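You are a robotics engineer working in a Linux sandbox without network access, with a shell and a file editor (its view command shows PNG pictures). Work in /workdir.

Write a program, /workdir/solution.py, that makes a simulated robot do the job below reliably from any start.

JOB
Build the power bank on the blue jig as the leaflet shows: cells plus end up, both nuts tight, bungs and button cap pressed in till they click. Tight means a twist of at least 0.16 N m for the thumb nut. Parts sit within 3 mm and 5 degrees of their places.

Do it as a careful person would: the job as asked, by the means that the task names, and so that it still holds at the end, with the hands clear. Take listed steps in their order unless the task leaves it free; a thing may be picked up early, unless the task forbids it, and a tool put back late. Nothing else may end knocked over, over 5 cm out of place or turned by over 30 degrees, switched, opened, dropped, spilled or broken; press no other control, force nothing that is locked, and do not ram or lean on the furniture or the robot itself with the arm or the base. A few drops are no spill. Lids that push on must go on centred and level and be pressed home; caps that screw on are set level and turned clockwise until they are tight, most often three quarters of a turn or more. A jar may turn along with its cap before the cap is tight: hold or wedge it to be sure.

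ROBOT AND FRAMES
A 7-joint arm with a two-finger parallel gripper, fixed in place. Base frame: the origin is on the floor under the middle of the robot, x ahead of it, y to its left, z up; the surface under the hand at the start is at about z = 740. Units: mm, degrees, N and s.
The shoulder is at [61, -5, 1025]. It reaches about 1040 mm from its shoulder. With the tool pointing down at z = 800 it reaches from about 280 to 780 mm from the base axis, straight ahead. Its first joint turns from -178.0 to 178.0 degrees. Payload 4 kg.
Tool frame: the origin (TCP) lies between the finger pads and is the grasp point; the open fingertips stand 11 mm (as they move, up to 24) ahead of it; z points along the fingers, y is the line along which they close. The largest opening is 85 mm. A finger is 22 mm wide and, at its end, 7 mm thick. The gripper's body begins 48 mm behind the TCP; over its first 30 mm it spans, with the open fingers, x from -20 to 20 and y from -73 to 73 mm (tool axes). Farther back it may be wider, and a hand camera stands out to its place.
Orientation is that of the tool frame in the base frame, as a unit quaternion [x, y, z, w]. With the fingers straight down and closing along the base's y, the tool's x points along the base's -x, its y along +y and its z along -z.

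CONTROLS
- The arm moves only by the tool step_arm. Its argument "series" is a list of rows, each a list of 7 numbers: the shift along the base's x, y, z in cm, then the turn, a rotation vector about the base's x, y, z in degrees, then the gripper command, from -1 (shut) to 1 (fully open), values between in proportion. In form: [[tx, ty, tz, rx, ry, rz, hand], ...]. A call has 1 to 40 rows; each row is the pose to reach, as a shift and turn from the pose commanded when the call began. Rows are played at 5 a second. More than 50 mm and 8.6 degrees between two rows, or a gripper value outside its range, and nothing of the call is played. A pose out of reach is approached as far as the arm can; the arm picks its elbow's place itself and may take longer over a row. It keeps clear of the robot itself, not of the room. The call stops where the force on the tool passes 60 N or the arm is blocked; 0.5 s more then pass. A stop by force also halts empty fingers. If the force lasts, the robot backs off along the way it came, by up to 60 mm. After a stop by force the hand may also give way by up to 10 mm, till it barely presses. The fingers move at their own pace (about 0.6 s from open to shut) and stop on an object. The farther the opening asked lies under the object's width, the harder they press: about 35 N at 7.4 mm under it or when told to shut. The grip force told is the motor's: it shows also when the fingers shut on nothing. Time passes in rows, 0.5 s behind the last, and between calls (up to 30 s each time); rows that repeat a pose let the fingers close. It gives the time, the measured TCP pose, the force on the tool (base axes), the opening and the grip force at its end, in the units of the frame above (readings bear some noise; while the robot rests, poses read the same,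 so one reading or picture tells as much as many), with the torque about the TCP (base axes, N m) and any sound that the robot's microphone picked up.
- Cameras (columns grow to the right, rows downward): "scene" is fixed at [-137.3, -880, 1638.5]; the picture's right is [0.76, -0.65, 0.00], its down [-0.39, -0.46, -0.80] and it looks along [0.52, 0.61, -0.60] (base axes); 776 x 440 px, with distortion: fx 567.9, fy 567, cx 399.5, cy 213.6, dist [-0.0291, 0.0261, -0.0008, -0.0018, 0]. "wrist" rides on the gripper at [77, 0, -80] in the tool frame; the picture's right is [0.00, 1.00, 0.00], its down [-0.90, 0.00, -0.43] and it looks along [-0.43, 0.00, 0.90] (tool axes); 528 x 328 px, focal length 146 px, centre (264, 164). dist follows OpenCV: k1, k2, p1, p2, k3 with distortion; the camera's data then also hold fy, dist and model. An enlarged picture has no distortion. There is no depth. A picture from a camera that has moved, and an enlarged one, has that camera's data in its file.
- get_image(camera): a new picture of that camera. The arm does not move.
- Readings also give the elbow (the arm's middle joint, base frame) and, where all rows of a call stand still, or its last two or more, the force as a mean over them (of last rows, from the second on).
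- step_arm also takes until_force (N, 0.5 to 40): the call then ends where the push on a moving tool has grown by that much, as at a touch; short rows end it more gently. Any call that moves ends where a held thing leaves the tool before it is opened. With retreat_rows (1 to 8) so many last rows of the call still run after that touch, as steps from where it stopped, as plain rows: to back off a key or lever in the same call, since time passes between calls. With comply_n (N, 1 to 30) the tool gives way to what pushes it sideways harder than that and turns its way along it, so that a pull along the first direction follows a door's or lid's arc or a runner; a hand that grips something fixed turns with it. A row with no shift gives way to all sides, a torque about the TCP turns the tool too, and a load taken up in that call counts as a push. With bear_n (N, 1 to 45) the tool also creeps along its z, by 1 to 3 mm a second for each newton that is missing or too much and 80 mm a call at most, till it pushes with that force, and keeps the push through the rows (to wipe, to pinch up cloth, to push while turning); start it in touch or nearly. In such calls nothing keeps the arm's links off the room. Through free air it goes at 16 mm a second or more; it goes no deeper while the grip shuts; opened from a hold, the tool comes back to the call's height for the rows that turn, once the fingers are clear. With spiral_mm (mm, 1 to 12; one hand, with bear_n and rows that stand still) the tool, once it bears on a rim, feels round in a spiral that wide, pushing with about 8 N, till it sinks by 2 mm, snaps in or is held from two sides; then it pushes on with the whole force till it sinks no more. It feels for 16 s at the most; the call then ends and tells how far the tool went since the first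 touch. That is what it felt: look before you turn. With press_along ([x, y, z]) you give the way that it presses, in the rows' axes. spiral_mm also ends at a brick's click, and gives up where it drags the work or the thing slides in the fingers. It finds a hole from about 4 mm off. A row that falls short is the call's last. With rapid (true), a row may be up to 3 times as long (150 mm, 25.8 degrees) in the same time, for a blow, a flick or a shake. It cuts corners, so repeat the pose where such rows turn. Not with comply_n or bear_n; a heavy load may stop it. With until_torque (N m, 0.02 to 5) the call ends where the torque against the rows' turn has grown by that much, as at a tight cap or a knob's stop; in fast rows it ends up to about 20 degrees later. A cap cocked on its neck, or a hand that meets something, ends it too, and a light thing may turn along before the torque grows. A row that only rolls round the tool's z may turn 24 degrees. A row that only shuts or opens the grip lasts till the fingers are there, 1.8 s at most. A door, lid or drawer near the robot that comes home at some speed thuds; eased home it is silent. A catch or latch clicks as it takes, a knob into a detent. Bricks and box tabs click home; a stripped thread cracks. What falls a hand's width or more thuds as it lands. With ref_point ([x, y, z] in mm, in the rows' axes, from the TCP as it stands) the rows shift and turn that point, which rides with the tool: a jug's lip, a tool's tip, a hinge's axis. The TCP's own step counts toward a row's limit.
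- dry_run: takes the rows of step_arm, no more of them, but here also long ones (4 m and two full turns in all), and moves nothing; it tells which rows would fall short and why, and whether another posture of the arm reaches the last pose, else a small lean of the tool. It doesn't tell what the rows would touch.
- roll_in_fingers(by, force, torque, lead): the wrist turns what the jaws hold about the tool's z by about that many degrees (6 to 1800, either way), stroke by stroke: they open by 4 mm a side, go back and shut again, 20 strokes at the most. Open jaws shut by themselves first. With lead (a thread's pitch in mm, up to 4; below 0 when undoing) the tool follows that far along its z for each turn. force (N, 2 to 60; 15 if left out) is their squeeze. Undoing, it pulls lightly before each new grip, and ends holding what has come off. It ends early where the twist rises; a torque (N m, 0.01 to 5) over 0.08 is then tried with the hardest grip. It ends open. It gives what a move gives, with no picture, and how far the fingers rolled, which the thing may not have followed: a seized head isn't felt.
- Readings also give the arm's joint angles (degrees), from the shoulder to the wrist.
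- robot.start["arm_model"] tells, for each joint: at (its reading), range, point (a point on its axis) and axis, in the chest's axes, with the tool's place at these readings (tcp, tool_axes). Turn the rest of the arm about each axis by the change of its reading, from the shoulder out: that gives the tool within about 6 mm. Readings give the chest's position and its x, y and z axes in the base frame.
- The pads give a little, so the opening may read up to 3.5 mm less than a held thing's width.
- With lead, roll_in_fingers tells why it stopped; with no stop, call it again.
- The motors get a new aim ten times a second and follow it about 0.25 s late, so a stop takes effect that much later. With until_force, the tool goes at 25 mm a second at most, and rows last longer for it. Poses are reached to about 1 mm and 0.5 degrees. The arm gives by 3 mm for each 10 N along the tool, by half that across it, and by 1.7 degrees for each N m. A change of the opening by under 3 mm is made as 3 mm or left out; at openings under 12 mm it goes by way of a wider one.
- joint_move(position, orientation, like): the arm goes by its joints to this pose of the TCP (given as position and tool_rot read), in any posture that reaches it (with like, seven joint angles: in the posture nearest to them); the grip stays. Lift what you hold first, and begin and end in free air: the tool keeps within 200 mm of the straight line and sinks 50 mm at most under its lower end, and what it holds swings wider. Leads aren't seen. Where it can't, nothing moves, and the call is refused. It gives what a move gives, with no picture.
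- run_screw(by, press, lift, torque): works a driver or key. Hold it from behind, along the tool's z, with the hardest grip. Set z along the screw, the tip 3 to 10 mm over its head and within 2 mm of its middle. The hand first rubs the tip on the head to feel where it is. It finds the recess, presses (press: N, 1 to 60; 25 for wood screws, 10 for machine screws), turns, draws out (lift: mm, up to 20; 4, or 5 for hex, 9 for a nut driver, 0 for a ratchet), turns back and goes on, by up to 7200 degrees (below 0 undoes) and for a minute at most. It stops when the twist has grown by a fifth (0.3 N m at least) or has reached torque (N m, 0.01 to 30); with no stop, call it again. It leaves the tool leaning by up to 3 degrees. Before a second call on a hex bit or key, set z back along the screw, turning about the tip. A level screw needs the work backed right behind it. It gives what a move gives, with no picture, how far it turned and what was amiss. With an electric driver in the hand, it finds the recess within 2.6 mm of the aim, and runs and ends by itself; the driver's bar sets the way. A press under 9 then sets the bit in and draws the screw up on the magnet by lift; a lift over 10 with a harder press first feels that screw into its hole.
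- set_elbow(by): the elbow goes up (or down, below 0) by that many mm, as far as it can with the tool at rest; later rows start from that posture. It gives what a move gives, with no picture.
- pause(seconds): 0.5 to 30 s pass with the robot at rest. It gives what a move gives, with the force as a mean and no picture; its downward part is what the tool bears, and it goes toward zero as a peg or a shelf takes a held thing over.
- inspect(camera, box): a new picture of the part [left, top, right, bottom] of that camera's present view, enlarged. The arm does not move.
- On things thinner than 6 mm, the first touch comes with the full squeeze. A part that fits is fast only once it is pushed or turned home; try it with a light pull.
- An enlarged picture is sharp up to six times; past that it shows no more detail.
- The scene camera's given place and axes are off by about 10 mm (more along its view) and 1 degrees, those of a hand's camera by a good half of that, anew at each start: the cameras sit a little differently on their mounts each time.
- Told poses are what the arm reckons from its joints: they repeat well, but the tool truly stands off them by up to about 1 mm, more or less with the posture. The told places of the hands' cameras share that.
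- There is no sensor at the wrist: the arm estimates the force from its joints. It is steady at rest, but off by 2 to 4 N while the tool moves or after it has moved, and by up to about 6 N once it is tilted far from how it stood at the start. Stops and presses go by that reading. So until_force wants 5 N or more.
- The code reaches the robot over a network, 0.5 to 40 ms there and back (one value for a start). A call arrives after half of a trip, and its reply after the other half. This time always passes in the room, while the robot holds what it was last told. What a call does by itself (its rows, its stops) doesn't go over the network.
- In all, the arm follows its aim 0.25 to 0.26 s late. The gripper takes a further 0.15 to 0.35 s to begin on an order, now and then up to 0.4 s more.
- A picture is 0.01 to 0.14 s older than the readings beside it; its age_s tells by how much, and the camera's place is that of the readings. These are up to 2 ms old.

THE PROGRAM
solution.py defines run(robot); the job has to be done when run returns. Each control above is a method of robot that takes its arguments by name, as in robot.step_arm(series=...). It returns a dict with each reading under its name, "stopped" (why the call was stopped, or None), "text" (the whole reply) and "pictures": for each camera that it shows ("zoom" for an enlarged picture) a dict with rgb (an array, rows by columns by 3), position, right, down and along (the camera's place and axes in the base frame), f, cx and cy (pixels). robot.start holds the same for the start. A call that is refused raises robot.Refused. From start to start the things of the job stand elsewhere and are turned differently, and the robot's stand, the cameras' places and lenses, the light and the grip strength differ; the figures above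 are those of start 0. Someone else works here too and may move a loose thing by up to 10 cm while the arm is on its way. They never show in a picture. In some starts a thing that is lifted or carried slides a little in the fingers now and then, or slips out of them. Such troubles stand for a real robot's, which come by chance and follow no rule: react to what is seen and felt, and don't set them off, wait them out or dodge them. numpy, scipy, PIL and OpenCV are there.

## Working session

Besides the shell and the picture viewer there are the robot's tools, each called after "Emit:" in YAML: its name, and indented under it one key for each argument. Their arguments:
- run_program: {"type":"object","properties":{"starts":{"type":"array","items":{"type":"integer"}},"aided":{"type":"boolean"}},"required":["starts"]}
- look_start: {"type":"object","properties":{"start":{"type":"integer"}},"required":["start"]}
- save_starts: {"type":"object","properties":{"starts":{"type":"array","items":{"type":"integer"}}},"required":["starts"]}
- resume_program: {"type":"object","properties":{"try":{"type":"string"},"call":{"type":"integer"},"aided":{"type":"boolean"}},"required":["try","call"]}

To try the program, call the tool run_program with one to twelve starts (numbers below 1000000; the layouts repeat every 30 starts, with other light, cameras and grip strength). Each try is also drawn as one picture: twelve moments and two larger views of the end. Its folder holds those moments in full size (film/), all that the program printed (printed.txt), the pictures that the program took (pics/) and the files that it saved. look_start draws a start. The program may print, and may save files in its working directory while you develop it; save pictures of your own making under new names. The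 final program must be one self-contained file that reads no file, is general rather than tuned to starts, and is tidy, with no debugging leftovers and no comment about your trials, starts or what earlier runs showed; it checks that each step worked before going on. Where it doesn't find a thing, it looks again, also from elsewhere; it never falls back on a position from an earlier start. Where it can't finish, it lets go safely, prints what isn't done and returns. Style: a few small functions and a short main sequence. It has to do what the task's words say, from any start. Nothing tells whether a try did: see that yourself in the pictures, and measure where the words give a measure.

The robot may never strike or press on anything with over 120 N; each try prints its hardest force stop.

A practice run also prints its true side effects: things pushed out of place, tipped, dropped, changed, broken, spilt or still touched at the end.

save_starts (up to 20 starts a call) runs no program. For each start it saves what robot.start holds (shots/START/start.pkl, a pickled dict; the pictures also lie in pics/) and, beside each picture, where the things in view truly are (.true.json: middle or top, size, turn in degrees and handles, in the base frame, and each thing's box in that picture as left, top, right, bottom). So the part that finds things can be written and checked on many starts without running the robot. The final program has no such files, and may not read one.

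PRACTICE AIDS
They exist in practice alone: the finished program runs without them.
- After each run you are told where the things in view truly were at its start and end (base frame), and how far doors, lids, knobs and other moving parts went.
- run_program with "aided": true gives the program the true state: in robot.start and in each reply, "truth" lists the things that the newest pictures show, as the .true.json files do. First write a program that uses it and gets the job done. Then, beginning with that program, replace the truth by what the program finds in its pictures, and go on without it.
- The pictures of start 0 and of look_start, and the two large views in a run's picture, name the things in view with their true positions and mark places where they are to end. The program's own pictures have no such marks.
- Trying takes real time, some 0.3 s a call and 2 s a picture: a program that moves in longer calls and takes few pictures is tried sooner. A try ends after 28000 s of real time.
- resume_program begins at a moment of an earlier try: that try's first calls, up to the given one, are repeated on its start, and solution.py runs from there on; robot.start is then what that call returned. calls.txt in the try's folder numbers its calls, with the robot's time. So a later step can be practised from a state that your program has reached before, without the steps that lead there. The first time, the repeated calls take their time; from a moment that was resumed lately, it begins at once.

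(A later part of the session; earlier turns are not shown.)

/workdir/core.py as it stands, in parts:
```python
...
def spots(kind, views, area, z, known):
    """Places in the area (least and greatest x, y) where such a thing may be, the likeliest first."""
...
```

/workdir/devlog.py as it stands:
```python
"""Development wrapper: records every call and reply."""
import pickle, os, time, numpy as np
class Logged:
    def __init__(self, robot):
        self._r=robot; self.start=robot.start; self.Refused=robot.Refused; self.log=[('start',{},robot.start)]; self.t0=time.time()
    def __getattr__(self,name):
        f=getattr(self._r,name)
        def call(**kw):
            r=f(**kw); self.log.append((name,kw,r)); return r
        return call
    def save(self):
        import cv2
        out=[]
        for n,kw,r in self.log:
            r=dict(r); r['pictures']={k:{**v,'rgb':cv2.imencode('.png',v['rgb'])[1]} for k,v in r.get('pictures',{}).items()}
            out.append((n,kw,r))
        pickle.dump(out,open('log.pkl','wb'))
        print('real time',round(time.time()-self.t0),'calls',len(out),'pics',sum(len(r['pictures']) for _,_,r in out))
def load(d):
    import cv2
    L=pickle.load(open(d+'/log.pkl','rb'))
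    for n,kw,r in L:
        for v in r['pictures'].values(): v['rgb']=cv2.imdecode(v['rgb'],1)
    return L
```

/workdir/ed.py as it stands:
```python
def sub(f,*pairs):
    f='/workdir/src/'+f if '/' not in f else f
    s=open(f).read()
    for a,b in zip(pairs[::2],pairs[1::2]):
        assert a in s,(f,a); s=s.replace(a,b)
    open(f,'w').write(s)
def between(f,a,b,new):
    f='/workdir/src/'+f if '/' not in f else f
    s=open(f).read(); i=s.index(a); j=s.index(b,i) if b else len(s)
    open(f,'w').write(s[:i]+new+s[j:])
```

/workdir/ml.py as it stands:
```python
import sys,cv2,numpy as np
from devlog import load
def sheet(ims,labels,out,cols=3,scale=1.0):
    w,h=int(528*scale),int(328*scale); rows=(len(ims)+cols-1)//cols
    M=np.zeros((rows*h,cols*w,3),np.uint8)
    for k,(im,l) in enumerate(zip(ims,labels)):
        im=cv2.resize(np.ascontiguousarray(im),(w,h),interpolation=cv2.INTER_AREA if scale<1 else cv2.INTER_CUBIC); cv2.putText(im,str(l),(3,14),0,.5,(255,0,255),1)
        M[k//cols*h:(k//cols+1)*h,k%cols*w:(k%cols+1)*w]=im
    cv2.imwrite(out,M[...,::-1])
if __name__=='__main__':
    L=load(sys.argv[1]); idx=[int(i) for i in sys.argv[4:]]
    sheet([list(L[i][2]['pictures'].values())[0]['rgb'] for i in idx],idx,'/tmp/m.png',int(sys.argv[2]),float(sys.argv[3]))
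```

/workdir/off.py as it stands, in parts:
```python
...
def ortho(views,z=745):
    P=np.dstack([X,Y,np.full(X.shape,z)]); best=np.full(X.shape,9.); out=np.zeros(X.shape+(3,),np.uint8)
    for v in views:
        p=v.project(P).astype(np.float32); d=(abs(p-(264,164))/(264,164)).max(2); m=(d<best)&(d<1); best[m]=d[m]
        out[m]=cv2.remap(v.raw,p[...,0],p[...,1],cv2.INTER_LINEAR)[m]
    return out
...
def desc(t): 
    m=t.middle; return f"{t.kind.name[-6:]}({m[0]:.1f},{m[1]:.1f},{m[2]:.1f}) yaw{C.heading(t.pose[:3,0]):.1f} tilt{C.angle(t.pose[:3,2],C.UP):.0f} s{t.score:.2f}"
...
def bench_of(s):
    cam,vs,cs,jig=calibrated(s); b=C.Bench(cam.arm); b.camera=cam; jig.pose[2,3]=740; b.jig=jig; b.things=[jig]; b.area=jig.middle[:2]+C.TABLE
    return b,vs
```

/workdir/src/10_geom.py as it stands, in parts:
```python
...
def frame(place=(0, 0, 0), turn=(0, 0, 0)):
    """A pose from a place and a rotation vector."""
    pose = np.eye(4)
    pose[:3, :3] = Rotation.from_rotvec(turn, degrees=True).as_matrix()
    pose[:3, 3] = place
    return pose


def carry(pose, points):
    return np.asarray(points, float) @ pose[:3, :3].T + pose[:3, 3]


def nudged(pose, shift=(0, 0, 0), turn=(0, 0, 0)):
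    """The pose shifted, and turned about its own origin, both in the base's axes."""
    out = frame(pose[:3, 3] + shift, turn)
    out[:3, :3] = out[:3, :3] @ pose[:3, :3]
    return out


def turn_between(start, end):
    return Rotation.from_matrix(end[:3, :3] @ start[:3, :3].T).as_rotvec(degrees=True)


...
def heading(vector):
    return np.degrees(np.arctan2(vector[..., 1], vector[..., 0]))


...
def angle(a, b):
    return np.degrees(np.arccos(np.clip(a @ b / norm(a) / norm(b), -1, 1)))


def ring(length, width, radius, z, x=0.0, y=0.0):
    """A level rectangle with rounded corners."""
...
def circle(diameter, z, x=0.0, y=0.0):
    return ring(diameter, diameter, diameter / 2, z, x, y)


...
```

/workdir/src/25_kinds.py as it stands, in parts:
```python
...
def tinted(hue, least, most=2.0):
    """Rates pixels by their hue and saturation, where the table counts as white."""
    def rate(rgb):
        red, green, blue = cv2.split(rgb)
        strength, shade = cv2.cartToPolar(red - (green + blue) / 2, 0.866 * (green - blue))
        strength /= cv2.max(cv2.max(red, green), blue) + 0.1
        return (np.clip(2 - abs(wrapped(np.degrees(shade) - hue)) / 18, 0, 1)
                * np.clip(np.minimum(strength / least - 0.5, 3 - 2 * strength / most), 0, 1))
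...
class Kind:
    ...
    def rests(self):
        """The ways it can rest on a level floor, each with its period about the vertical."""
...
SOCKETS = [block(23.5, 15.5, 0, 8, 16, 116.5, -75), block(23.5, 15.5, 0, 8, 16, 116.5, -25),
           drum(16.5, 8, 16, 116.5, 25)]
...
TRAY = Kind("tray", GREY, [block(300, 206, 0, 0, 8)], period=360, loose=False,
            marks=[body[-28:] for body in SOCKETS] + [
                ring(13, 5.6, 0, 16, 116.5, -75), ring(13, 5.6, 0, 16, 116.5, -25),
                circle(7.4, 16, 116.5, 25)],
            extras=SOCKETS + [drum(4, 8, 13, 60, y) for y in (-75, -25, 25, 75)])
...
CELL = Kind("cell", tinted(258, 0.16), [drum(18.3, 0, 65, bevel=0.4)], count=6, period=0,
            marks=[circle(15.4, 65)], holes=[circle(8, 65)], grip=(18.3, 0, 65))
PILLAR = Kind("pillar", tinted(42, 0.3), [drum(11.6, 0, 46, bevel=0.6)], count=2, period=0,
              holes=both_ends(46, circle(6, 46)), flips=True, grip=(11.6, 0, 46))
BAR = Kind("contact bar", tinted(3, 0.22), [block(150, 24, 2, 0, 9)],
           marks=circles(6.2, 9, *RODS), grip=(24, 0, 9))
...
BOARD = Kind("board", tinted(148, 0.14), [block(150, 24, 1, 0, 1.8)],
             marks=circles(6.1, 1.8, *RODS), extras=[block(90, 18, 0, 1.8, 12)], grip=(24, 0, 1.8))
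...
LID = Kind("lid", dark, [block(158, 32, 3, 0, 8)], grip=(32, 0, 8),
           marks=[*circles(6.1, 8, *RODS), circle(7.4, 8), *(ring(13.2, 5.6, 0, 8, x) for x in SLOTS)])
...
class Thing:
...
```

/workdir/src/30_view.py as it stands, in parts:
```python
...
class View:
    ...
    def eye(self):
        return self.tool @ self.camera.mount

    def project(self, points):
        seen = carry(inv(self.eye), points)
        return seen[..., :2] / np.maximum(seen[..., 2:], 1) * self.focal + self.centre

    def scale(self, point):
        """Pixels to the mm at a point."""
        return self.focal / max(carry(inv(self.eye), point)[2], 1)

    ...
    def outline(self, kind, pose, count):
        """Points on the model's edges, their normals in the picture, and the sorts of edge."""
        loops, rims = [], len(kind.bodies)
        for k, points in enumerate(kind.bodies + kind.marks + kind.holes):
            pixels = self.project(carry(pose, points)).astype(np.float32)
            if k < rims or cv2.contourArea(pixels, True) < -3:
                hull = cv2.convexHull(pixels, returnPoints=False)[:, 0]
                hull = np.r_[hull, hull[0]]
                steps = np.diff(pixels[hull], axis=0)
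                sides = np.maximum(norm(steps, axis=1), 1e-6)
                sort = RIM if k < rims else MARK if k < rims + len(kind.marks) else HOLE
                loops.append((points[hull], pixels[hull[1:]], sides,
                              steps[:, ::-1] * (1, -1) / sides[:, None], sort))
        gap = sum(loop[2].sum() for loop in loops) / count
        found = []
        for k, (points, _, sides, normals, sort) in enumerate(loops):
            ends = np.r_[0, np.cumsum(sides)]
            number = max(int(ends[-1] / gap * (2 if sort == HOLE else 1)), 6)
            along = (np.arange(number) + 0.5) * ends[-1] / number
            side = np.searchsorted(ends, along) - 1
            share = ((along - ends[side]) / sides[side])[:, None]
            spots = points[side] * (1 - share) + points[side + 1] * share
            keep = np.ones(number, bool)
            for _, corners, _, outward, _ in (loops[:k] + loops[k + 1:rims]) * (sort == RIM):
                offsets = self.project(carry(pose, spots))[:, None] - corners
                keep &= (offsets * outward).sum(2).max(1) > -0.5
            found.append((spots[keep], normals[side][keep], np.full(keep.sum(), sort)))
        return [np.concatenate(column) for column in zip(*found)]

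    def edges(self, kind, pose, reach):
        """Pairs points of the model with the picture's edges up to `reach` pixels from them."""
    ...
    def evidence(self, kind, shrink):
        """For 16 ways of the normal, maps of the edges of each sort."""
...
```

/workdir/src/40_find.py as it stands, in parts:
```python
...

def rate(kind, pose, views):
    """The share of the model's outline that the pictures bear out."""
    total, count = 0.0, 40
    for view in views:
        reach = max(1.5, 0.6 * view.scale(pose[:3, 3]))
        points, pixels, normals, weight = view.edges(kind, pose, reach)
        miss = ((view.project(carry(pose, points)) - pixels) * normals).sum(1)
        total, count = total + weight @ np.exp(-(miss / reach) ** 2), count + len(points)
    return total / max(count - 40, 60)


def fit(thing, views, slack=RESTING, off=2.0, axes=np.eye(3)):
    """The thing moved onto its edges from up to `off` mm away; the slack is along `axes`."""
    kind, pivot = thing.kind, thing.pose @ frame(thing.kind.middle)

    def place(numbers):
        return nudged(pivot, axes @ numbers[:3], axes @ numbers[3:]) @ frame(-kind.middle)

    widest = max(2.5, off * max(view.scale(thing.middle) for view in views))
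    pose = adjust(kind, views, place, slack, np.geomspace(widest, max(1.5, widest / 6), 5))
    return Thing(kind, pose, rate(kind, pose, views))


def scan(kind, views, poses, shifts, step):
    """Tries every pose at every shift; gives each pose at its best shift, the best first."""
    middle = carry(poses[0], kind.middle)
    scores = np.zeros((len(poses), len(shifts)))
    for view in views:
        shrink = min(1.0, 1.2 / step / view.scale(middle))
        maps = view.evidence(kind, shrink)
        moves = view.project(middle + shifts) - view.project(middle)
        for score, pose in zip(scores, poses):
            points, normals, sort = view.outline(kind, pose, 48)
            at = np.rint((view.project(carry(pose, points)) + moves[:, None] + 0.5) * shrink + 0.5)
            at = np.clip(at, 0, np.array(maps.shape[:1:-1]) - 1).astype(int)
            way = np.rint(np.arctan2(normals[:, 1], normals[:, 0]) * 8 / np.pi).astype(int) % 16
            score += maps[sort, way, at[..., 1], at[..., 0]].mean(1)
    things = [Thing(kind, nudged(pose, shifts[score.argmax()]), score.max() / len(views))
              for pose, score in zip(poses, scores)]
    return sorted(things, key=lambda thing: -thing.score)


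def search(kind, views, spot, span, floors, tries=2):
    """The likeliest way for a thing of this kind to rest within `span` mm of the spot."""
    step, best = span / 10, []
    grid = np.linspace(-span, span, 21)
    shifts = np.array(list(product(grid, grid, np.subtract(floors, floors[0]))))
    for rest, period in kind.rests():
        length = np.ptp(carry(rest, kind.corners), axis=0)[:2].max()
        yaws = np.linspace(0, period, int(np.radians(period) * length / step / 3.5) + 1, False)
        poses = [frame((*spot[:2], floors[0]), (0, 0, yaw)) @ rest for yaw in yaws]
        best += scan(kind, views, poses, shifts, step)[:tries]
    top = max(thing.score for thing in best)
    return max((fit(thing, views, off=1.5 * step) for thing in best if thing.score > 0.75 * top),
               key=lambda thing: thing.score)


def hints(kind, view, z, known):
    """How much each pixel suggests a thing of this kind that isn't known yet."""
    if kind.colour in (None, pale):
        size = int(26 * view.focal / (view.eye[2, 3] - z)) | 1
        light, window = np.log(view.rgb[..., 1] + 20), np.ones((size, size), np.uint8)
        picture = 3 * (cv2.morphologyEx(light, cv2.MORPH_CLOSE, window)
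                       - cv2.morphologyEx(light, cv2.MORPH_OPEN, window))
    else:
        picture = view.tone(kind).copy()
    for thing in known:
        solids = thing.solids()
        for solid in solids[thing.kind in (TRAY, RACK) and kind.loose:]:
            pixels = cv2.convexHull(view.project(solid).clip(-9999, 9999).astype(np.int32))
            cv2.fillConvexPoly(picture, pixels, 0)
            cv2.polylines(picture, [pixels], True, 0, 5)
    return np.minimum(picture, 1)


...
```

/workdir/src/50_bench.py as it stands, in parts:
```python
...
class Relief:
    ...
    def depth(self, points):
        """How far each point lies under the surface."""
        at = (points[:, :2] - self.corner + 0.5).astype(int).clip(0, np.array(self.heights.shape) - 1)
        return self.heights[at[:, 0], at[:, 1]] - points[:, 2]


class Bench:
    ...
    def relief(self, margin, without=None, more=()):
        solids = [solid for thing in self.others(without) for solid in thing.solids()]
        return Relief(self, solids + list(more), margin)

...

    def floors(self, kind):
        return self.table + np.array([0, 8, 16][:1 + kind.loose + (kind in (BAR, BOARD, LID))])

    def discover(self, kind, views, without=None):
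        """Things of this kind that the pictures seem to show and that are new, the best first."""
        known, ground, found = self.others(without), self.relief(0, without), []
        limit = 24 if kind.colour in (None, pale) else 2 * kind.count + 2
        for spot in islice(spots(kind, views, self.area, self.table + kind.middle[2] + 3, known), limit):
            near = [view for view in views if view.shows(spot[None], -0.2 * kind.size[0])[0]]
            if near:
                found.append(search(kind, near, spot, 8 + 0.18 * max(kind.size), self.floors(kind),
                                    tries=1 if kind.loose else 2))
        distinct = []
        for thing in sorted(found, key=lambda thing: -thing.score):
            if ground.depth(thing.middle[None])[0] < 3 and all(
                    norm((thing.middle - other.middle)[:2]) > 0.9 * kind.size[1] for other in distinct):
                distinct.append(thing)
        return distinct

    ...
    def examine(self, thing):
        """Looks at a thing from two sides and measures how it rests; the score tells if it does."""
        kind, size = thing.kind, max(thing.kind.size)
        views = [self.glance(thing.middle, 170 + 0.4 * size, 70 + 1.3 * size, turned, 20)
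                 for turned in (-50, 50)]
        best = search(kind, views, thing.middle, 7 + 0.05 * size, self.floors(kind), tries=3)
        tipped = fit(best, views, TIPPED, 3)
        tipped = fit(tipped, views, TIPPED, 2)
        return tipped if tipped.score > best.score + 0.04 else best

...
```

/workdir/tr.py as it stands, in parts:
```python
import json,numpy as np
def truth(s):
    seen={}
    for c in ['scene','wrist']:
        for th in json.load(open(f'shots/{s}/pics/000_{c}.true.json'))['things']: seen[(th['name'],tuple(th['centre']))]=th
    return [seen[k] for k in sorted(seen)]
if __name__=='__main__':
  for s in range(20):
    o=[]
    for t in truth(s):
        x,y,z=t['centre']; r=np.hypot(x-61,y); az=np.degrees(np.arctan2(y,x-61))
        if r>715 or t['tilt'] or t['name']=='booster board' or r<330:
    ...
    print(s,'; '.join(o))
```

View /tmp/m.png

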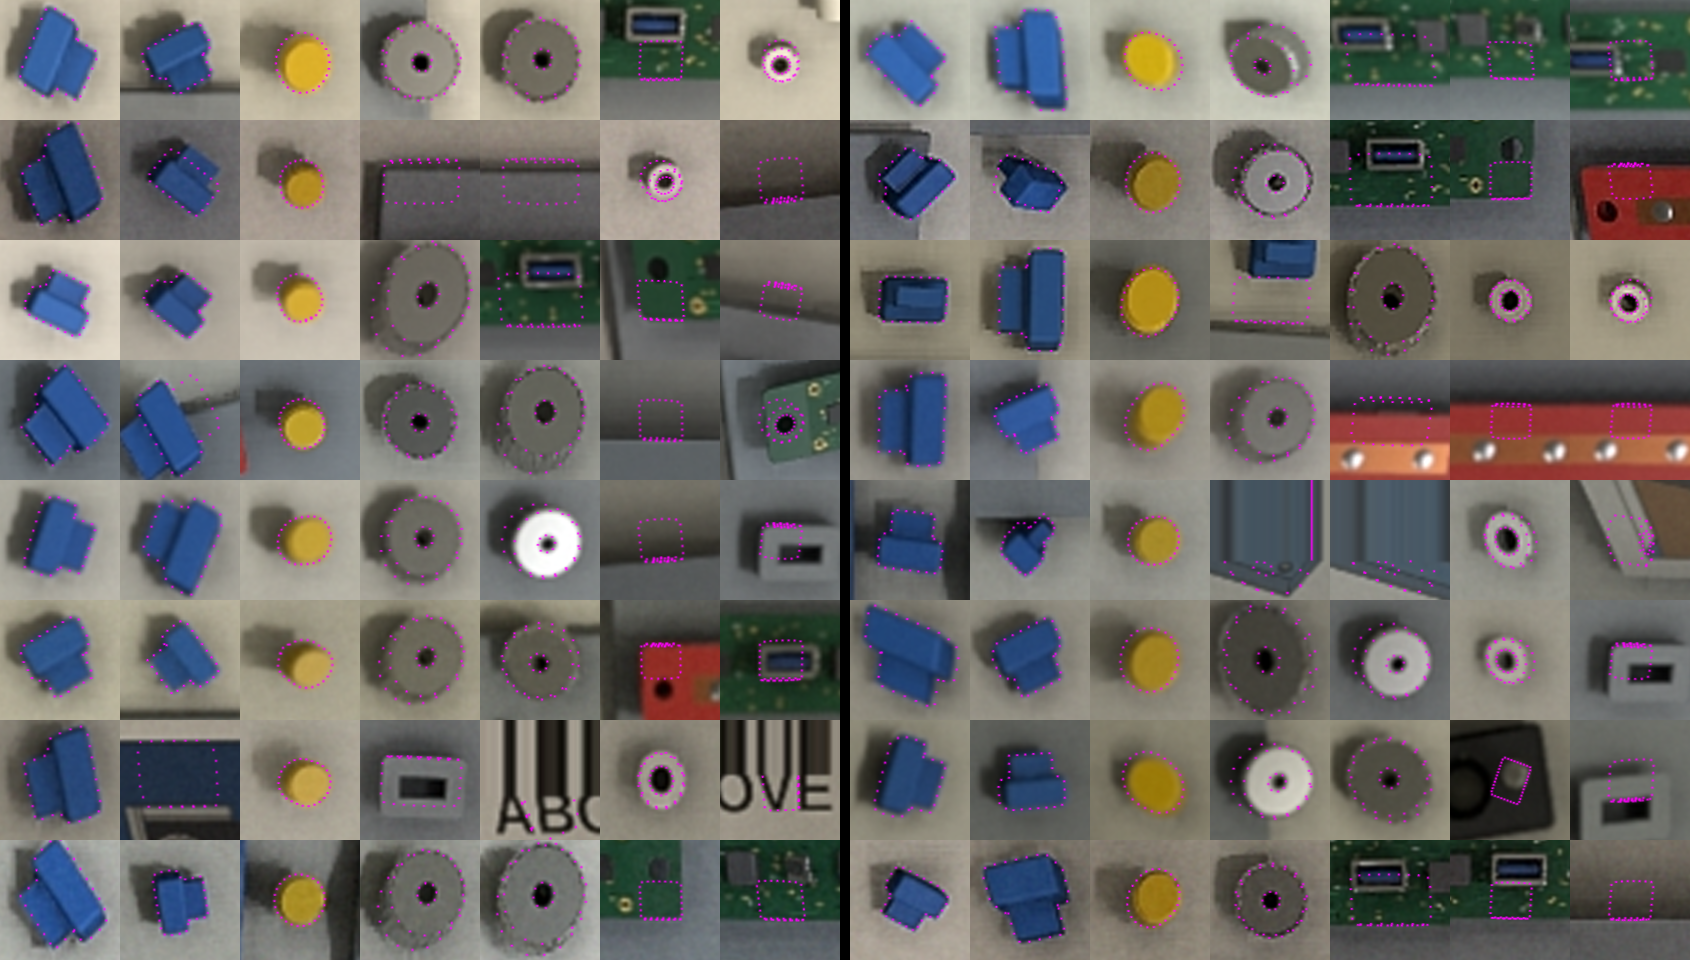

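```bash
cd /workdir; python - <<'E'
from ed import *
between('40_find.py','def rate(','def fit(','''def rate(kind, pose, views):
    """How well the pictures bear out the model's outline on all of its sides, from 0 to 1."""
    borne, wanted = np.zeros(8), np.zeros(8)
    for view in views:
        reach = max(1.5, 0.6 * view.scale(pose[:3, 3]))
        points, pixels, normals, weight = view.edges(kind, pose, reach)
        miss = ((view.project(carry(pose, points)) - pixels) * normals).sum(1)
        sides = np.cos(np.radians(heading(normals)[:, None] - np.arange(0, 360, 45))).clip(0) ** 4
        borne += weight * np.exp(-(miss / reach) ** 2) @ sides
        wanted += sides.sum(0)
    return np.exp(np.log(borne / (wanted + 1) + 0.04).mean())


''')
between('40_find.py','def scan(','def hints(','''def scan(kind, views, poses, shifts, step):
    """Scores every pose at every shift, coarsely."""
    middle = carry(poses[0], kind.middle)
    scores = np.zeros((len(poses), len(shifts)))
    for view in views:
        shrink = min(1.0, 1.2 / step / view.scale(middle))
        maps = view.evidence(kind, shrink)
        moves = view.project(middle + shifts) - view.project(middle)
        for score, pose in zip(scores, poses):
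            points, normals, sort = view.outline(kind, pose, 48)
            at = np.rint((view.project(carry(pose, points)) + moves[:, None] + 0.5) * shrink + 0.5)
            at = np.clip(at, 0, np.array(maps.shape[:1:-1]) - 1).astype(int)
            way = np.rint(heading(normals) / 22.5).astype(int) % 16
            score += np.sqrt(maps[sort, way, at[..., 1], at[..., 0]]).mean(1) / len(views)
    return scores ** 2


def search(kind, views, spot, span, floors, tries=3):
    """The likeliest way for a thing of this kind to rest within `span` mm of the spot."""
    step, poses = span / 10, []
    for rest, period in kind.rests():
        length = np.ptp(carry(rest, kind.corners), axis=0)[:2].max()
        yaws = np.linspace(0, period, int(np.radians(period) * length / step / 3.5) + 1, False)
        poses += [frame((*spot[:2], floors[0]), (0, 0, yaw)) @ rest for yaw in yaws]
    grid = np.linspace(-span, span, 21)
    shifts = np.array(list(product(np.subtract(floors, floors[0]), grid, grid)))[:, ::-1]
    scores = scan(kind, views, poses, shifts, step).reshape(len(poses), len(floors), -1)
    tops, picks = scores.max(2), []
    for k, level in zip(*np.unravel_index(np.argsort(-tops, axis=None), tops.shape)):
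        pose = nudged(poses[k], shifts[level * scores.shape[2] + scores[k, level].argmax()])
        if len(picks) == tries * len(floors) or tops[k, level] < 0.7 * tops.max():
            break
        if all(level != other or norm(turn_between(pose, near)) > 25 for other, near in picks):
            picks.append((level, pose))
    return max((fit(Thing(kind, pose), views, off=1.5 * step) for _, pose in picks),
               key=lambda thing: thing.score)


''')
sub('30_view.py','''            if k < rims or cv2.contourArea(pixels, True) < -3:
''','''            facing = np.cross(points[7] - points[0], points[14] - points[7])
            if k < rims or angle(facing, eye - points[0]) < 72:
''','loops, rims = [], len(kind.bodies)','loops, rims, eye = [], len(kind.bodies), carry(inv(pose), self.eye[:3, 3])')
sub('25_kinds.py','''marks=[body[-28:] for body in SOCKETS] + [
                ring(13, 5.6, 0, 16, 116.5, -75), ring(13, 5.6, 0, 16, 116.5, -25),
                circle(7.4, 16, 116.5, 25)],''','''marks=[body[-28:] for body in SOCKETS],
            holes=[ring(13, 5.6, 0, 16, 116.5, -75), ring(13, 5.6, 0, 16, 116.5, -25),
                   circle(7.4, 16, 116.5, 25)],''')
between('50_bench.py','    def floors(','    def discover','''    def floors(self, kind, spot, ground):
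        """The heights at which a thing near this spot could rest."""
        near = spot * (1, 1, 0) + circle(kind.size[1] + 20, 0)
        levels = [0] * bool(ground.depth(near).min() < self.table + 4 or kind in (CELL, PILLAR))
        if kind.loose and ground.depth(near).max() > self.table + 4:
            levels += [8, 16] if kind in (BAR, BOARD, LID) else [8]
        return self.table + np.array(levels or [0])

''')
sub('50_bench.py','''search(kind, near, spot, 8 + 0.18 * max(kind.size), self.floors(kind),
                                    tries=1 if kind.loose else 2))''','''search(kind, near, spot, 8 + 0.18 * max(kind.size),
                                    self.floors(kind, spot, ground), tries=2))''','best = search(kind, views, thing.middle, 7 + 0.05 * size, self.floors(kind), tries=3)','''floors = self.floors(kind, thing.middle, self.relief(0, thing))
        best = search(kind, views, thing.middle, 7 + 0.05 * size, floors, tries=4)''')
E
python build.py; rm -f /tmp/m.png; export OMP_NUM_THREADS=1; time python t_disc.py
```

```text
901 lines
0: leaf 56/17 tray 47/12 rack 65/15 slee 63/26 bar 77/25 boar 71/22 crad 79/19 lid 50/16 cell 56/0 pill 66/20 bung 47/0 cap 42/0 nut 62/33 spac 39/21[ERR3] 16s
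2: leaf 50/17 tray 49/15 rack 55/7 slee 51/25 bar 66/25 boar 57/26 crad 58/19 lid 55/20 cell 54/0 pill 44/22 bung 62/0 cap 51/0 nut 39/33 spac 17/17[ERR328][ERR324] 17s
3: leaf 34/18 tray 46/17 rack 52/17 slee 50/27 bar 69/28 boar 58/27 crad 59/28 lid 56/25 cell 57/0MISSING[ERR125] pill 66/19 bung 51/0 cap 48/0 nut 49/47 spac 25/18[ERR640][ERR680] 19s
4: leaf 52/22 tray 50/16 rack 64/18 slee 67/27 bar 74/26 boar 62/25 crad 75/25 lid 56/20 cell 57/0 pill 57/21 bung 36/0 cap 59/0 nut 62/37 spac 19/18[ERR605][ERR566] 18s
5: leaf 33/15 tray 49/11 rack 36/10 slee 45/35 bar 59/24 boar 56/21 crad 63/25 lid 43/11 cell 39/0 pill 46/16 bung 67/0 cap 51/0 nut 48/34 spac 18/15[ERR237] 21s
6: leaf 34/15 tray 54/15 rack 58/12 slee 44/20 bar 70/24 boar 54/22 crad 62/17 lid 46/20 cell 60/0 pill 64/24 bung 52/0 cap 59/0 nut 56/39 spac 58/25 16s
7: leaf 40/21 tray 59/14 rack 59/20 slee 60/24 bar 67/17 boar 61/24 crad 78/19 lid 57/21 cell 61/0 pill 21/19[ERR336] bung 19/18 cap 23/13 nut 35/35[ERR261][ERR250] spac 36/36[ERR572][ERR298] 16s
8: leaf 54/22 tray 40/15 rack 59/15 slee 66/27 bar 76/28 boar 67/25 crad 63/25 lid 59/10 cell 56/0 pill 68/15 bung 43/13 cap 51/0 nut 51/35 spac 59/20 17s
9: leaf 46/21 tray 45/15 rack 52/18 slee 57/27 bar 64/27 boar 58/24 crad 61/18 lid 51/25 cell 52/0 pill 62/19 bung 60/0 cap 51/0 nut 62/35 spac 15/15[ERR405][ERR252] 19s
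10: leaf 32/17 tray 44/17 rack 55/19 slee 63/33 bar 77/32 boar 56/22 crad 72/20 lid 54/23 cell 58/0 pill 73/18 bung 55/0 cap 50/0 nut 61/42 spac 15/13[ERR93] 18s
11: leaf 27/16 tray 39/16 rack 61/16 slee 63/29 bar 74/27 boar 62/25 crad 75/17 lid 50/14 cell 52/0 pill 70/17 bung 57/0 cap 53/0 nut 61/44 spac 18/15[ERR150][ERR351] 17s
12: leaf 31/15 tray 44/16 rack 48/16 slee 43/25 bar 65/29 boar 61/26 crad 50/23 lid 51/22 cell 43/0 pill 51/25 bung 61/0 cap 40/0 nut 55/32 spac 58/17 18s
13: leaf 34/16 tray 41/16 rack 64/17 slee 60/40 bar 74/29 boar 66/28 crad 79/23 lid 55/26 cell 56/0 pill 66/17 bung 55/0 cap 49/0 nut 38/37 spac 54/24 17s
14: leaf 34/21 tray 40/13 rack 56/19 slee 55/20 bar 64/32 boar 57/22 crad 63/16 lid 48/16 cell 55/0 pill 63/21 bung 53/0 cap 42/0 nut 57/32 spac 16/15[ERR495][ERR692] 17s
16: leaf 50/20 tray 44/15 rack 48/16 slee 65/35 bar 73/33 boar 58/27 crad 67/30 lid 57/25 cell 58/0 pill 66/28 bung 66/0 cap 54/0 nut 62/39 spac 19/18[ERR431] 18s
17: leaf 57/21 tray 48/16 rack 59/15 slee 62/23 bar 74/23 boar 71/25 crad 71/21 lid 57/15 cell 61/0 pill 68/25 bung 74/0 cap 47/0 nut 63/38 spac 63/20 17s
real	2m23.859s
user	4m32.310s
sys	0m6.144s
```

```bash
cd /workdir; cat >> off.py <<'E'
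KINDS={k.name:k for k in vars(C).values() if isinstance(k,C.Kind)}
def known(s):
    import pickle
    b,vs=bench_of(s); b.things=[C.Thing(KINDS[n],p,sc) for n,p,sc in pickle.load(open(f'/tmp/things{s}.pkl','rb'))]; b.jig=b.things[0]; return b,vs
E
rm -f /tmp/m.png; python - <<'E'
from off import *
from tr import truth
from itertools import islice
from numpy.linalg import norm
ims=[]
for s in (2,3,4,7,9,14):
    b,vs=known(s); b.things=[t for t in b.things if t.kind is not C.SPACER]
    sp=list(islice(C.spots(C.SPACER,vs,b.area,747,b.things),200))
    print(s,len(sp),[min(range(len(sp)),key=lambda k:norm(sp[k][:2]-t['centre'][:2])) for t in truth(s) if t['name']=='nylon spacer'])
    if s in (3,7): print([desc(t) for t in b.things if t.kind in (C.CELL,C.PILLAR,C.LEAFLET)])
    o=ortho(vs)
    for k,p in enumerate(sp[:30]): cv2.circle(o,(int(780-p[1]),int(1000-p[0])),9,(255,0,255),2)
    ims.append(cv2.resize(o,None,fx=.42,fy=.42,interpolation=cv2.INTER_AREA))
cv2.imwrite('/tmp/m.png',np.vstack([np.hstack(ims[:3]),np.hstack(ims[3:])])[...,::-1])
E
```

```text
2 200 [29, 24]
3 200 [32, 27]
['eaflet(814.1,-59.3,780.2) yaw89.5 tilt2 s0.34', 'cell(569.7,360.0,780.6) yaw-1.6 tilt0 s0.72', 'cell(638.8,182.3,774.5) yaw-0.4 tilt0 s0.64', 'cell(412.7,243.6,773.8) yaw-2.9 tilt0 s0.64', 'cell(427.2,396.6,774.9) yaw-9.6 tilt0 s0.62', 'cell(470.0,430.9,775.1) yaw4.4 tilt0 s0.57', 'pillar(437.7,157.2,765.3) yaw6.5 tilt0 s0.78', 'pillar(421.8,43.8,764.8) yaw-2.6 tilt1 s0.66']
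4 200 [44, 23]
7 200 [39, 139]
['eaflet(814.9,-60.5,778.8) yaw-91.1 tilt0 s0.40', 'cell(631.7,350.7,772.5) yaw-2.7 tilt0 s0.72', 'cell(715.0,82.5,772.4) yaw-2.2 tilt0 s0.69', 'cell(350.1,264.6,773.3) yaw-1.6 tilt0 s0.69', 'cell(623.0,437.3,773.7) yaw4.8 tilt0 s0.67', 'cell(346.3,394.8,773.2) yaw5.9 tilt0 s0.65', 'cell(469.1,218.4,773.6) yaw-8.5 tilt0 s0.61', 'pillar(376.8,326.5,763.0) yaw0.9 tilt0 s0.62', 'pillar(457.4,-241.8,763.0) yaw0.2 tilt0 s0.21']
9 200 [29, 33]
14 200 [41, 34]
```

View /tmp/m.png

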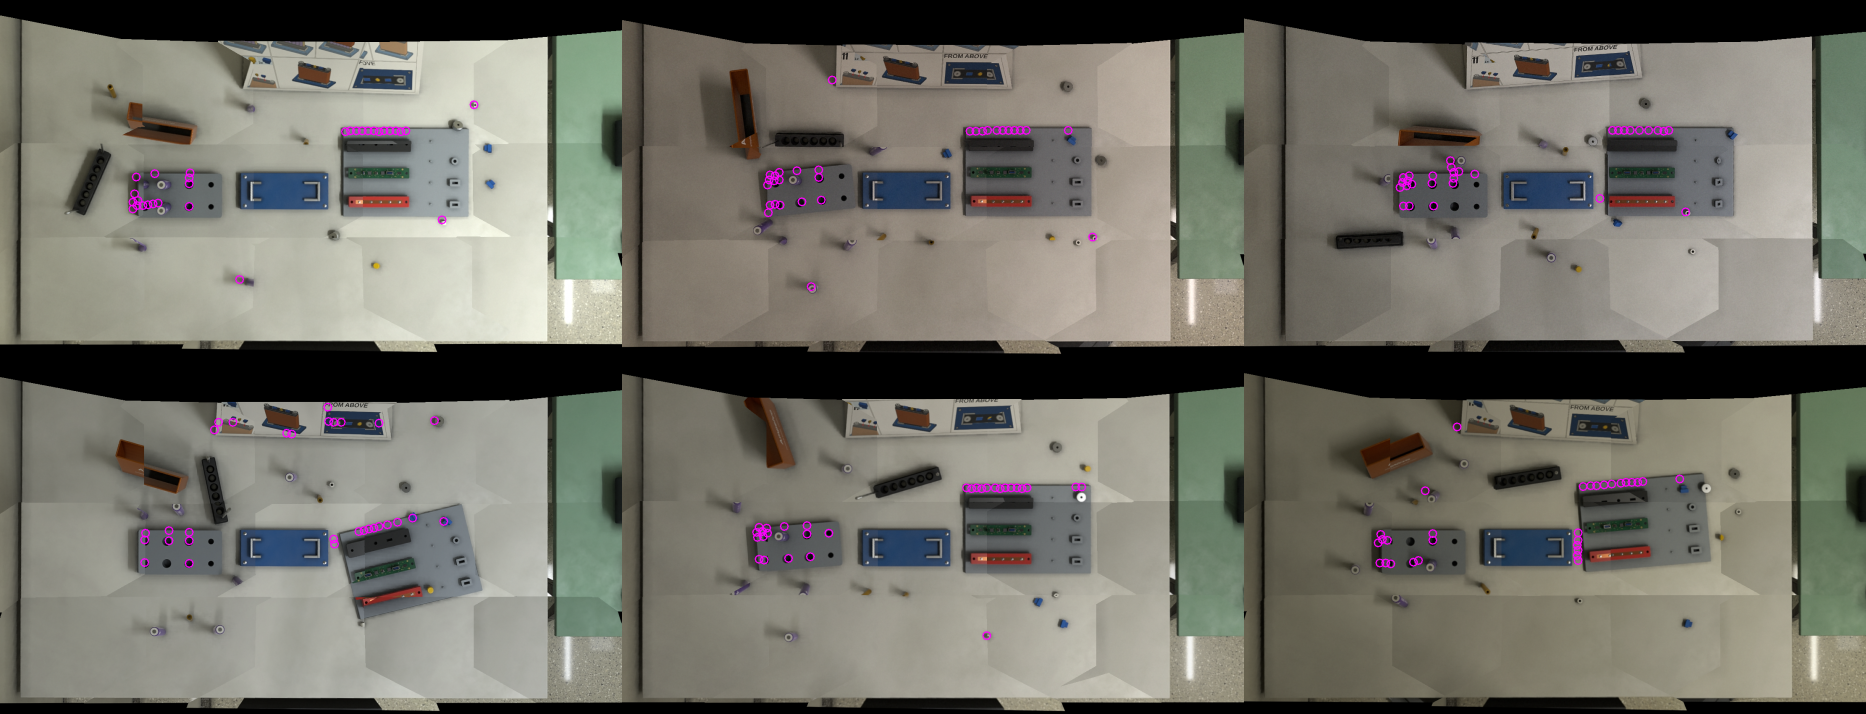

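```bash
cd /workdir && ls -la . src && cat src/00_head.py src/10_geom.py src/20_arm.py
```

```text
.:
total 128
drwxr-xr-x  9 agent agent  4096 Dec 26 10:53 .
drwxr-xr-x 22 root  root   4096 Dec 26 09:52 ..
drwxr-xr-x  2 agent agent  4096 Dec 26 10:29 __pycache__
-rw-r--r--  1 agent agent   242 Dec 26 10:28 build.py
-rw-r--r--  1 agent agent 44808 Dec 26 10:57 core.py
-rw-r--r--  1 agent agent  1031 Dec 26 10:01 devlog.py
-rw-r--r--  1 agent agent   380 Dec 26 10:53 ed.py
-rw-r--r--  1 agent agent  1459 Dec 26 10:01 exp.py
-rw-r--r--  1 agent agent  5266 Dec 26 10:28 meas.py
-rw-r--r--  1 agent agent   721 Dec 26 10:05 ml.py
-rw-r--r--  1 agent agent   645 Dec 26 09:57 mont.py
-rw-r--r--  1 agent agent  2491 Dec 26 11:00 off.py
drwxr-xr-x  2 agent agent  4096 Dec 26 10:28 old
drwxr-xr-x  2 agent agent  4096 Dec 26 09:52 pics
drwxr-xr-x 30 agent agent  4096 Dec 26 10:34 runs
drwxr-xr-x 22 agent agent  4096 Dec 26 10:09 shots
-rw-r--r--  1 agent agent   777 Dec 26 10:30 solution.py
drwxr-xr-x  2 agent agent  4096 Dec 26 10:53 src
drwxr-xr-x  3 agent agent  4096 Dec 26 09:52 start0
-rw-r--r--  1 agent agent  2100 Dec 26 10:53 t_disc.py
-rw-r--r--  1 agent agent   689 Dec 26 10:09 tr.py

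src:
total 68
drwxr-xr-x 2 agent agent 4096 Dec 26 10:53 .
drwxr-xr-x 9 agent agent 4096 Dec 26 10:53 ..
-rw-r--r-- 1 agent agent  643 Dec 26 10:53 00_head.py
-rw-r--r-- 1 agent agent 2319 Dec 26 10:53 10_geom.py
-rw-r--r-- 1 agent agent 6944 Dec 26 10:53 20_arm.py
-rw-r--r-- 1 agent agent 6487 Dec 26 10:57 25_kinds.py
-rw-r--r-- 1 agent agent 8759 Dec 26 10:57 30_view.py
-rw-r--r-- 1 agent agent 7252 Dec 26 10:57 40_find.py
-rw-r--r-- 1 agent agent 7542 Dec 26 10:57 50_bench.py
-rw-r--r-- 1 agent agent 4864 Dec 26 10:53 60_plan.py
"""Builds the power bank on its jig.

The hand camera surveys the table, and models of the parts are fitted to the edges in its
pictures. Each part is looked at closely, taken with a grip that suits both its spot and its
seat, measured in the hand, put in by feel and checked. Units: mm, degrees and N; poses are
4 x 4 matrices in the base frame.
"""
from dataclasses import dataclass, field, replace
from functools import lru_cache
from itertools import islice, product

import cv2
import numpy as np
from numpy.linalg import inv, norm
from scipy.spatial.transform import Rotation


class Trouble(Exception):
    """A step did not work."""


# ---------------------------------------------------------------- geometry

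UP = np.array([0.0, 0.0, 1.0])


def frame(place=(0, 0, 0), turn=(0, 0, 0)):
    """A pose from a place and a rotation vector."""
    pose = np.eye(4)
    pose[:3, :3] = Rotation.from_rotvec(turn, degrees=True).as_matrix()
    pose[:3, 3] = place
    return pose


def carry(pose, points):
    return np.asarray(points, float) @ pose[:3, :3].T + pose[:3, 3]


def nudged(pose, shift=(0, 0, 0), turn=(0, 0, 0)):
    """The pose shifted, and turned about its own origin, both in the base's axes."""
    out = frame(pose[:3, 3] + shift, turn)
    out[:3, :3] = out[:3, :3] @ pose[:3, :3]
    return out


def turn_between(start, end):
    return Rotation.from_matrix(end[:3, :3] @ start[:3, :3].T).as_rotvec(degrees=True)


def shift_between(start, end):
    return end[:3, 3] - start[:3, 3]


def blend(start, end, share):
    return nudged(start, share * shift_between(start, end), share * turn_between(start, end))


def heading(vector):
    return np.degrees(np.arctan2(vector[..., 1], vector[..., 0]))


def wrapped(degrees):
    return (degrees + 180) % 360 - 180


def angle(a, b):
    return np.degrees(np.arccos(np.clip(a @ b / norm(a) / norm(b), -1, 1)))


def ring(length, width, radius, z, x=0.0, y=0.0):
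    """A level rectangle with rounded corners."""
    quarter = np.repeat(np.arange(4), 7)
    a = (quarter + np.tile(np.linspace(0, 1, 7), 4)) * np.pi / 2
    centres = np.array([(1, 1), (-1, 1), (-1, -1), (1, -1)])[quarter] * (
        length / 2 - radius, width / 2 - radius)
    return np.c_[centres + radius * np.c_[np.cos(a), np.sin(a)] + (x, y), np.full(28, z)]


def circle(diameter, z, x=0.0, y=0.0):
    return ring(diameter, diameter, diameter / 2, z, x, y)


def block(length, width, radius, low, high, x=0.0, y=0.0, bevel=0.0):
    """The corners of a convex body with a rounded footprint and bevelled rims."""
    inner = (length - 2 * bevel, width - 2 * bevel, max(radius - bevel, 0))
    return np.vstack([ring(*inner, low, x, y), ring(length, width, radius, low + bevel, x, y),
                      ring(length, width, radius, high - bevel, x, y), ring(*inner, high, x, y)])


def drum(diameter, low, high, x=0.0, y=0.0, bevel=0.0):
    return block(diameter, diameter, diameter / 2, low, high, x, y, bevel)


# ---------------------------------------------------------------- the arm

SHOULDER = np.array([60.0, 0.0, 1025.0])
UPPER_ARM, FOREARM, WRIST_TO_TCP, LONGEST = 420.8, 314.3, 310.0, 716.0
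WIDEST = 85.0


def tool_pose(place, yaw, lean=0.0):
    """Fingers down, the camera's side heading `yaw`, the fingers leaning to that side."""
    return frame(place, (0, 0, yaw)) @ frame(turn=(180, 0, 0)) @ frame(turn=(0, lean, 0))


def bearing(place):
    return heading(place - SHOULDER)


def twist(tool):
    """How far the camera's side is turned from facing away from the robot."""
    return wrapped(heading(tool[..., :3, 1]) + 90 - bearing(tool[..., :3, 3]))


def wrist(tool):
    return tool[..., :3, 3] - WRIST_TO_TCP * tool[..., :3, 2] - SHOULDER


def strain(tools):
    """How near each pose is to the arm's limits: 0 is easy, 1 and more is out of reach."""
    at = wrist(tools)
    span, out = norm(at, axis=-1), norm(at[..., :2], axis=-1)
    corner = (span ** 2 + FOREARM ** 2 - UPPER_ARM ** 2) / (2 * span * FOREARM)
    slope = np.arctan2(at[..., 2], out) - np.arccos(np.clip(corner, -1, 1))
    along = (np.cos(slope) * (at * tools[..., :3, 2])[..., :2].sum(-1) / out
             + np.sin(slope) * tools[..., 2, 2])
    bend = np.degrees(np.arccos(np.clip(along, -1, 1)))
    return np.max([(norm(at + 40 * UP, axis=-1) - 675) / 40, (320 - span) / 50, (220 - out) / 100,
                   (bend - 95) / 15, (30 - bend) / 20, (abs(twist(tools)) - 120) / 50], axis=0).clip(0)


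def drawn_in(tool, out):
    """The pose moved toward the robot until it is within reach and no farther out than `out`."""
    at, place = wrist(tool), tool[:3, 3] - SHOULDER
    excess = max(norm(at[:2]) - np.sqrt(max(LONGEST ** 2 - at[2] ** 2, 0)), norm(place[:2]) - out, 0)
    return nudged(tool, -excess * place * (1, 1, 0) / norm(place[:2]))


def fingertips(opening):
    """How far the fingertips stand ahead of the TCP."""
    return np.sqrt(57.15 ** 2 - (opening / 2 - 6) ** 2) - 32.55


def hand_boxes(opening):
    """The hand as boxes in the tool frame, each by its least and greatest corner."""
    half, tip = opening / 2, fingertips(opening)
    finger = [((-11, half, tip - 38), (11, half + 7, tip)),
              ((-8, half + 7, tip - 38), (8, half + 14, tip - 5)),
              ((-14, half, tip - 52), (14, half + 30, tip - 36)),
              ((-19, 0.5 * half + 3, -90), (19, 64 + 0.22 * half, tip - 48))]
    pairs = [box for (x0, y0, z0), (x1, y1, z1) in finger
             for box in (((x0, y0, z0), (x1, y1, z1)), ((x0, -y1, z0), (x1, -y0, z1)))]
    body = [((-20, -42, -100), (20, 42, -48)), ((-45, -45, -350), (45, 45, -100)),
            ((62, -15, -120), (99, 15, -81)), ((-53, -20, -130), (-20, 20, -84)),
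            ((35, -8, -135), (62, 8, -105)), ((35, -48, -180), (82, 48, -135))]
    return np.array(pairs + body, float)


@lru_cache
def hand_points(*openings):
    """Points all over the hand at these openings, those of the fingers first."""
    points = []
    for k, boxes in enumerate(zip(*map(hand_boxes, openings))):
        for low, high in np.unique(boxes, axis=0):
            counts = ((high - low) / (3.5 if k < 4 else 7 if low[2] > -200 else 14)).astype(int) + 2
            grid = np.array(list(product(*map(np.linspace, low, high, counts))))
            points.append(grid[(np.isclose(grid, low) | np.isclose(grid, high)).any(1)])
    return np.vstack(points).astype(np.float32)


class Arm:
    """Moves the robot by absolute poses and keeps its latest readings."""

    def __init__(self, robot):
        self.robot, self.asked = robot, WIDEST
        self.note(robot.start)

    def note(self, reply, aim=None):
        """Takes over the readings; `aim` is the pose commanded, where that is known."""
        self.reply, self.opening = reply, reply["opening"]
        self.pose = frame(reply["position"],
                          Rotation.from_quat(reply["tool_rot"]).as_rotvec(degrees=True))
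        lost = aim is None or norm(shift_between(aim, self.pose)) > 1.2
        self.aim = self.pose if lost else blend(aim, self.pose, 0.25)
        return reply

    def move(self, *poses, opening=None, step=40.0, rest=1, **stops):
        """Goes through the poses in straight rows; returns whether it was stopped."""
        self.asked = self.asked if opening is None else float(np.clip(opening, 0, WIDEST))
        path = [self.aim]
        for pose in poses:
            start = path[-1]
            count = int(max(norm(shift_between(start, pose)) / step,
                            norm(turn_between(start, pose)) / 8) + 0.999)
            path += [blend(start, pose, (k + 1) / count) for k in range(count)]
        path = path[1:] + path[-1:] * max(rest, len(path) == 1)
        start, size = self.aim, 40 if stops else 20
        for first in range(0, len(path), size):
            part = path[first:first + size]
            rows = [[*(shift_between(start, pose) / 10), *turn_between(start, pose),
                     2 * self.asked / WIDEST - 1] for pose in part]
            reply = self.robot.step_arm(series=np.array(rows).tolist(), **stops)
            start = part[-1]
            self.note(reply, None if reply["stopped"] else start)
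            if reply["stopped"]:
                return True
        return False

    def travel(self, goal, height, opening=None):
        """Goes up to `height`, round the robot's base to above the goal, and down to it."""
        legs = [[drawn_in(nudged(pose, UP * rise), np.inf)
                 for rise in np.linspace(0, max(0, height - pose[2, 3]), 4)[1:]]
                for pose in (self.aim, goal)]
        far = norm(shift_between(self.aim, goal)[:2]) > 150
        ends = [drawn_in(leg[-1], 630 if far else np.inf) for leg in legs]
        polar = np.array([(bearing(pose[:3, 3]), norm((pose[:3, 3] - SHOULDER)[:2]), pose[2, 3],
                           twist(pose)) for pose in ends])
        tilts = [frame(turn=(0, 0, -around - turned)) @ pose
                 for pose, (around, _, _, turned) in zip(ends, polar)]
        swing = []
        for share in np.linspace(0, 1, int(abs(polar[1] - polar[0])[[0, 3]].max() / 15) + 2):
            around, out, z, turned = polar[0] + share * (polar[1] - polar[0])
            pose = frame(turn=(0, 0, around + turned)) @ blend(*tilts, share)
            pose[:3, 3] = carry(frame(SHOULDER * (1, 1, 0), (0, 0, around)), (out, 0, z))
            swing.append(drawn_in(pose, np.inf))
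        if self.move(*legs[0], *swing, *legs[1][::-1], goal, opening=opening):
            raise Trouble(f"the arm was stopped on its way ({self.reply['stopped']})")

    def unwind(self):
        """Takes a posture from which the wrist can turn far both ways."""
        home = tool_pose((500, 0, 1010), 0)
        self.note(self.robot.joint_move(
            position=home[:3, 3].tolist(), like=[0, 20, 0, 90, 0, 70, 0],
            orientation=Rotation.from_matrix(home[:3, :3]).as_quat().tolist()))
```

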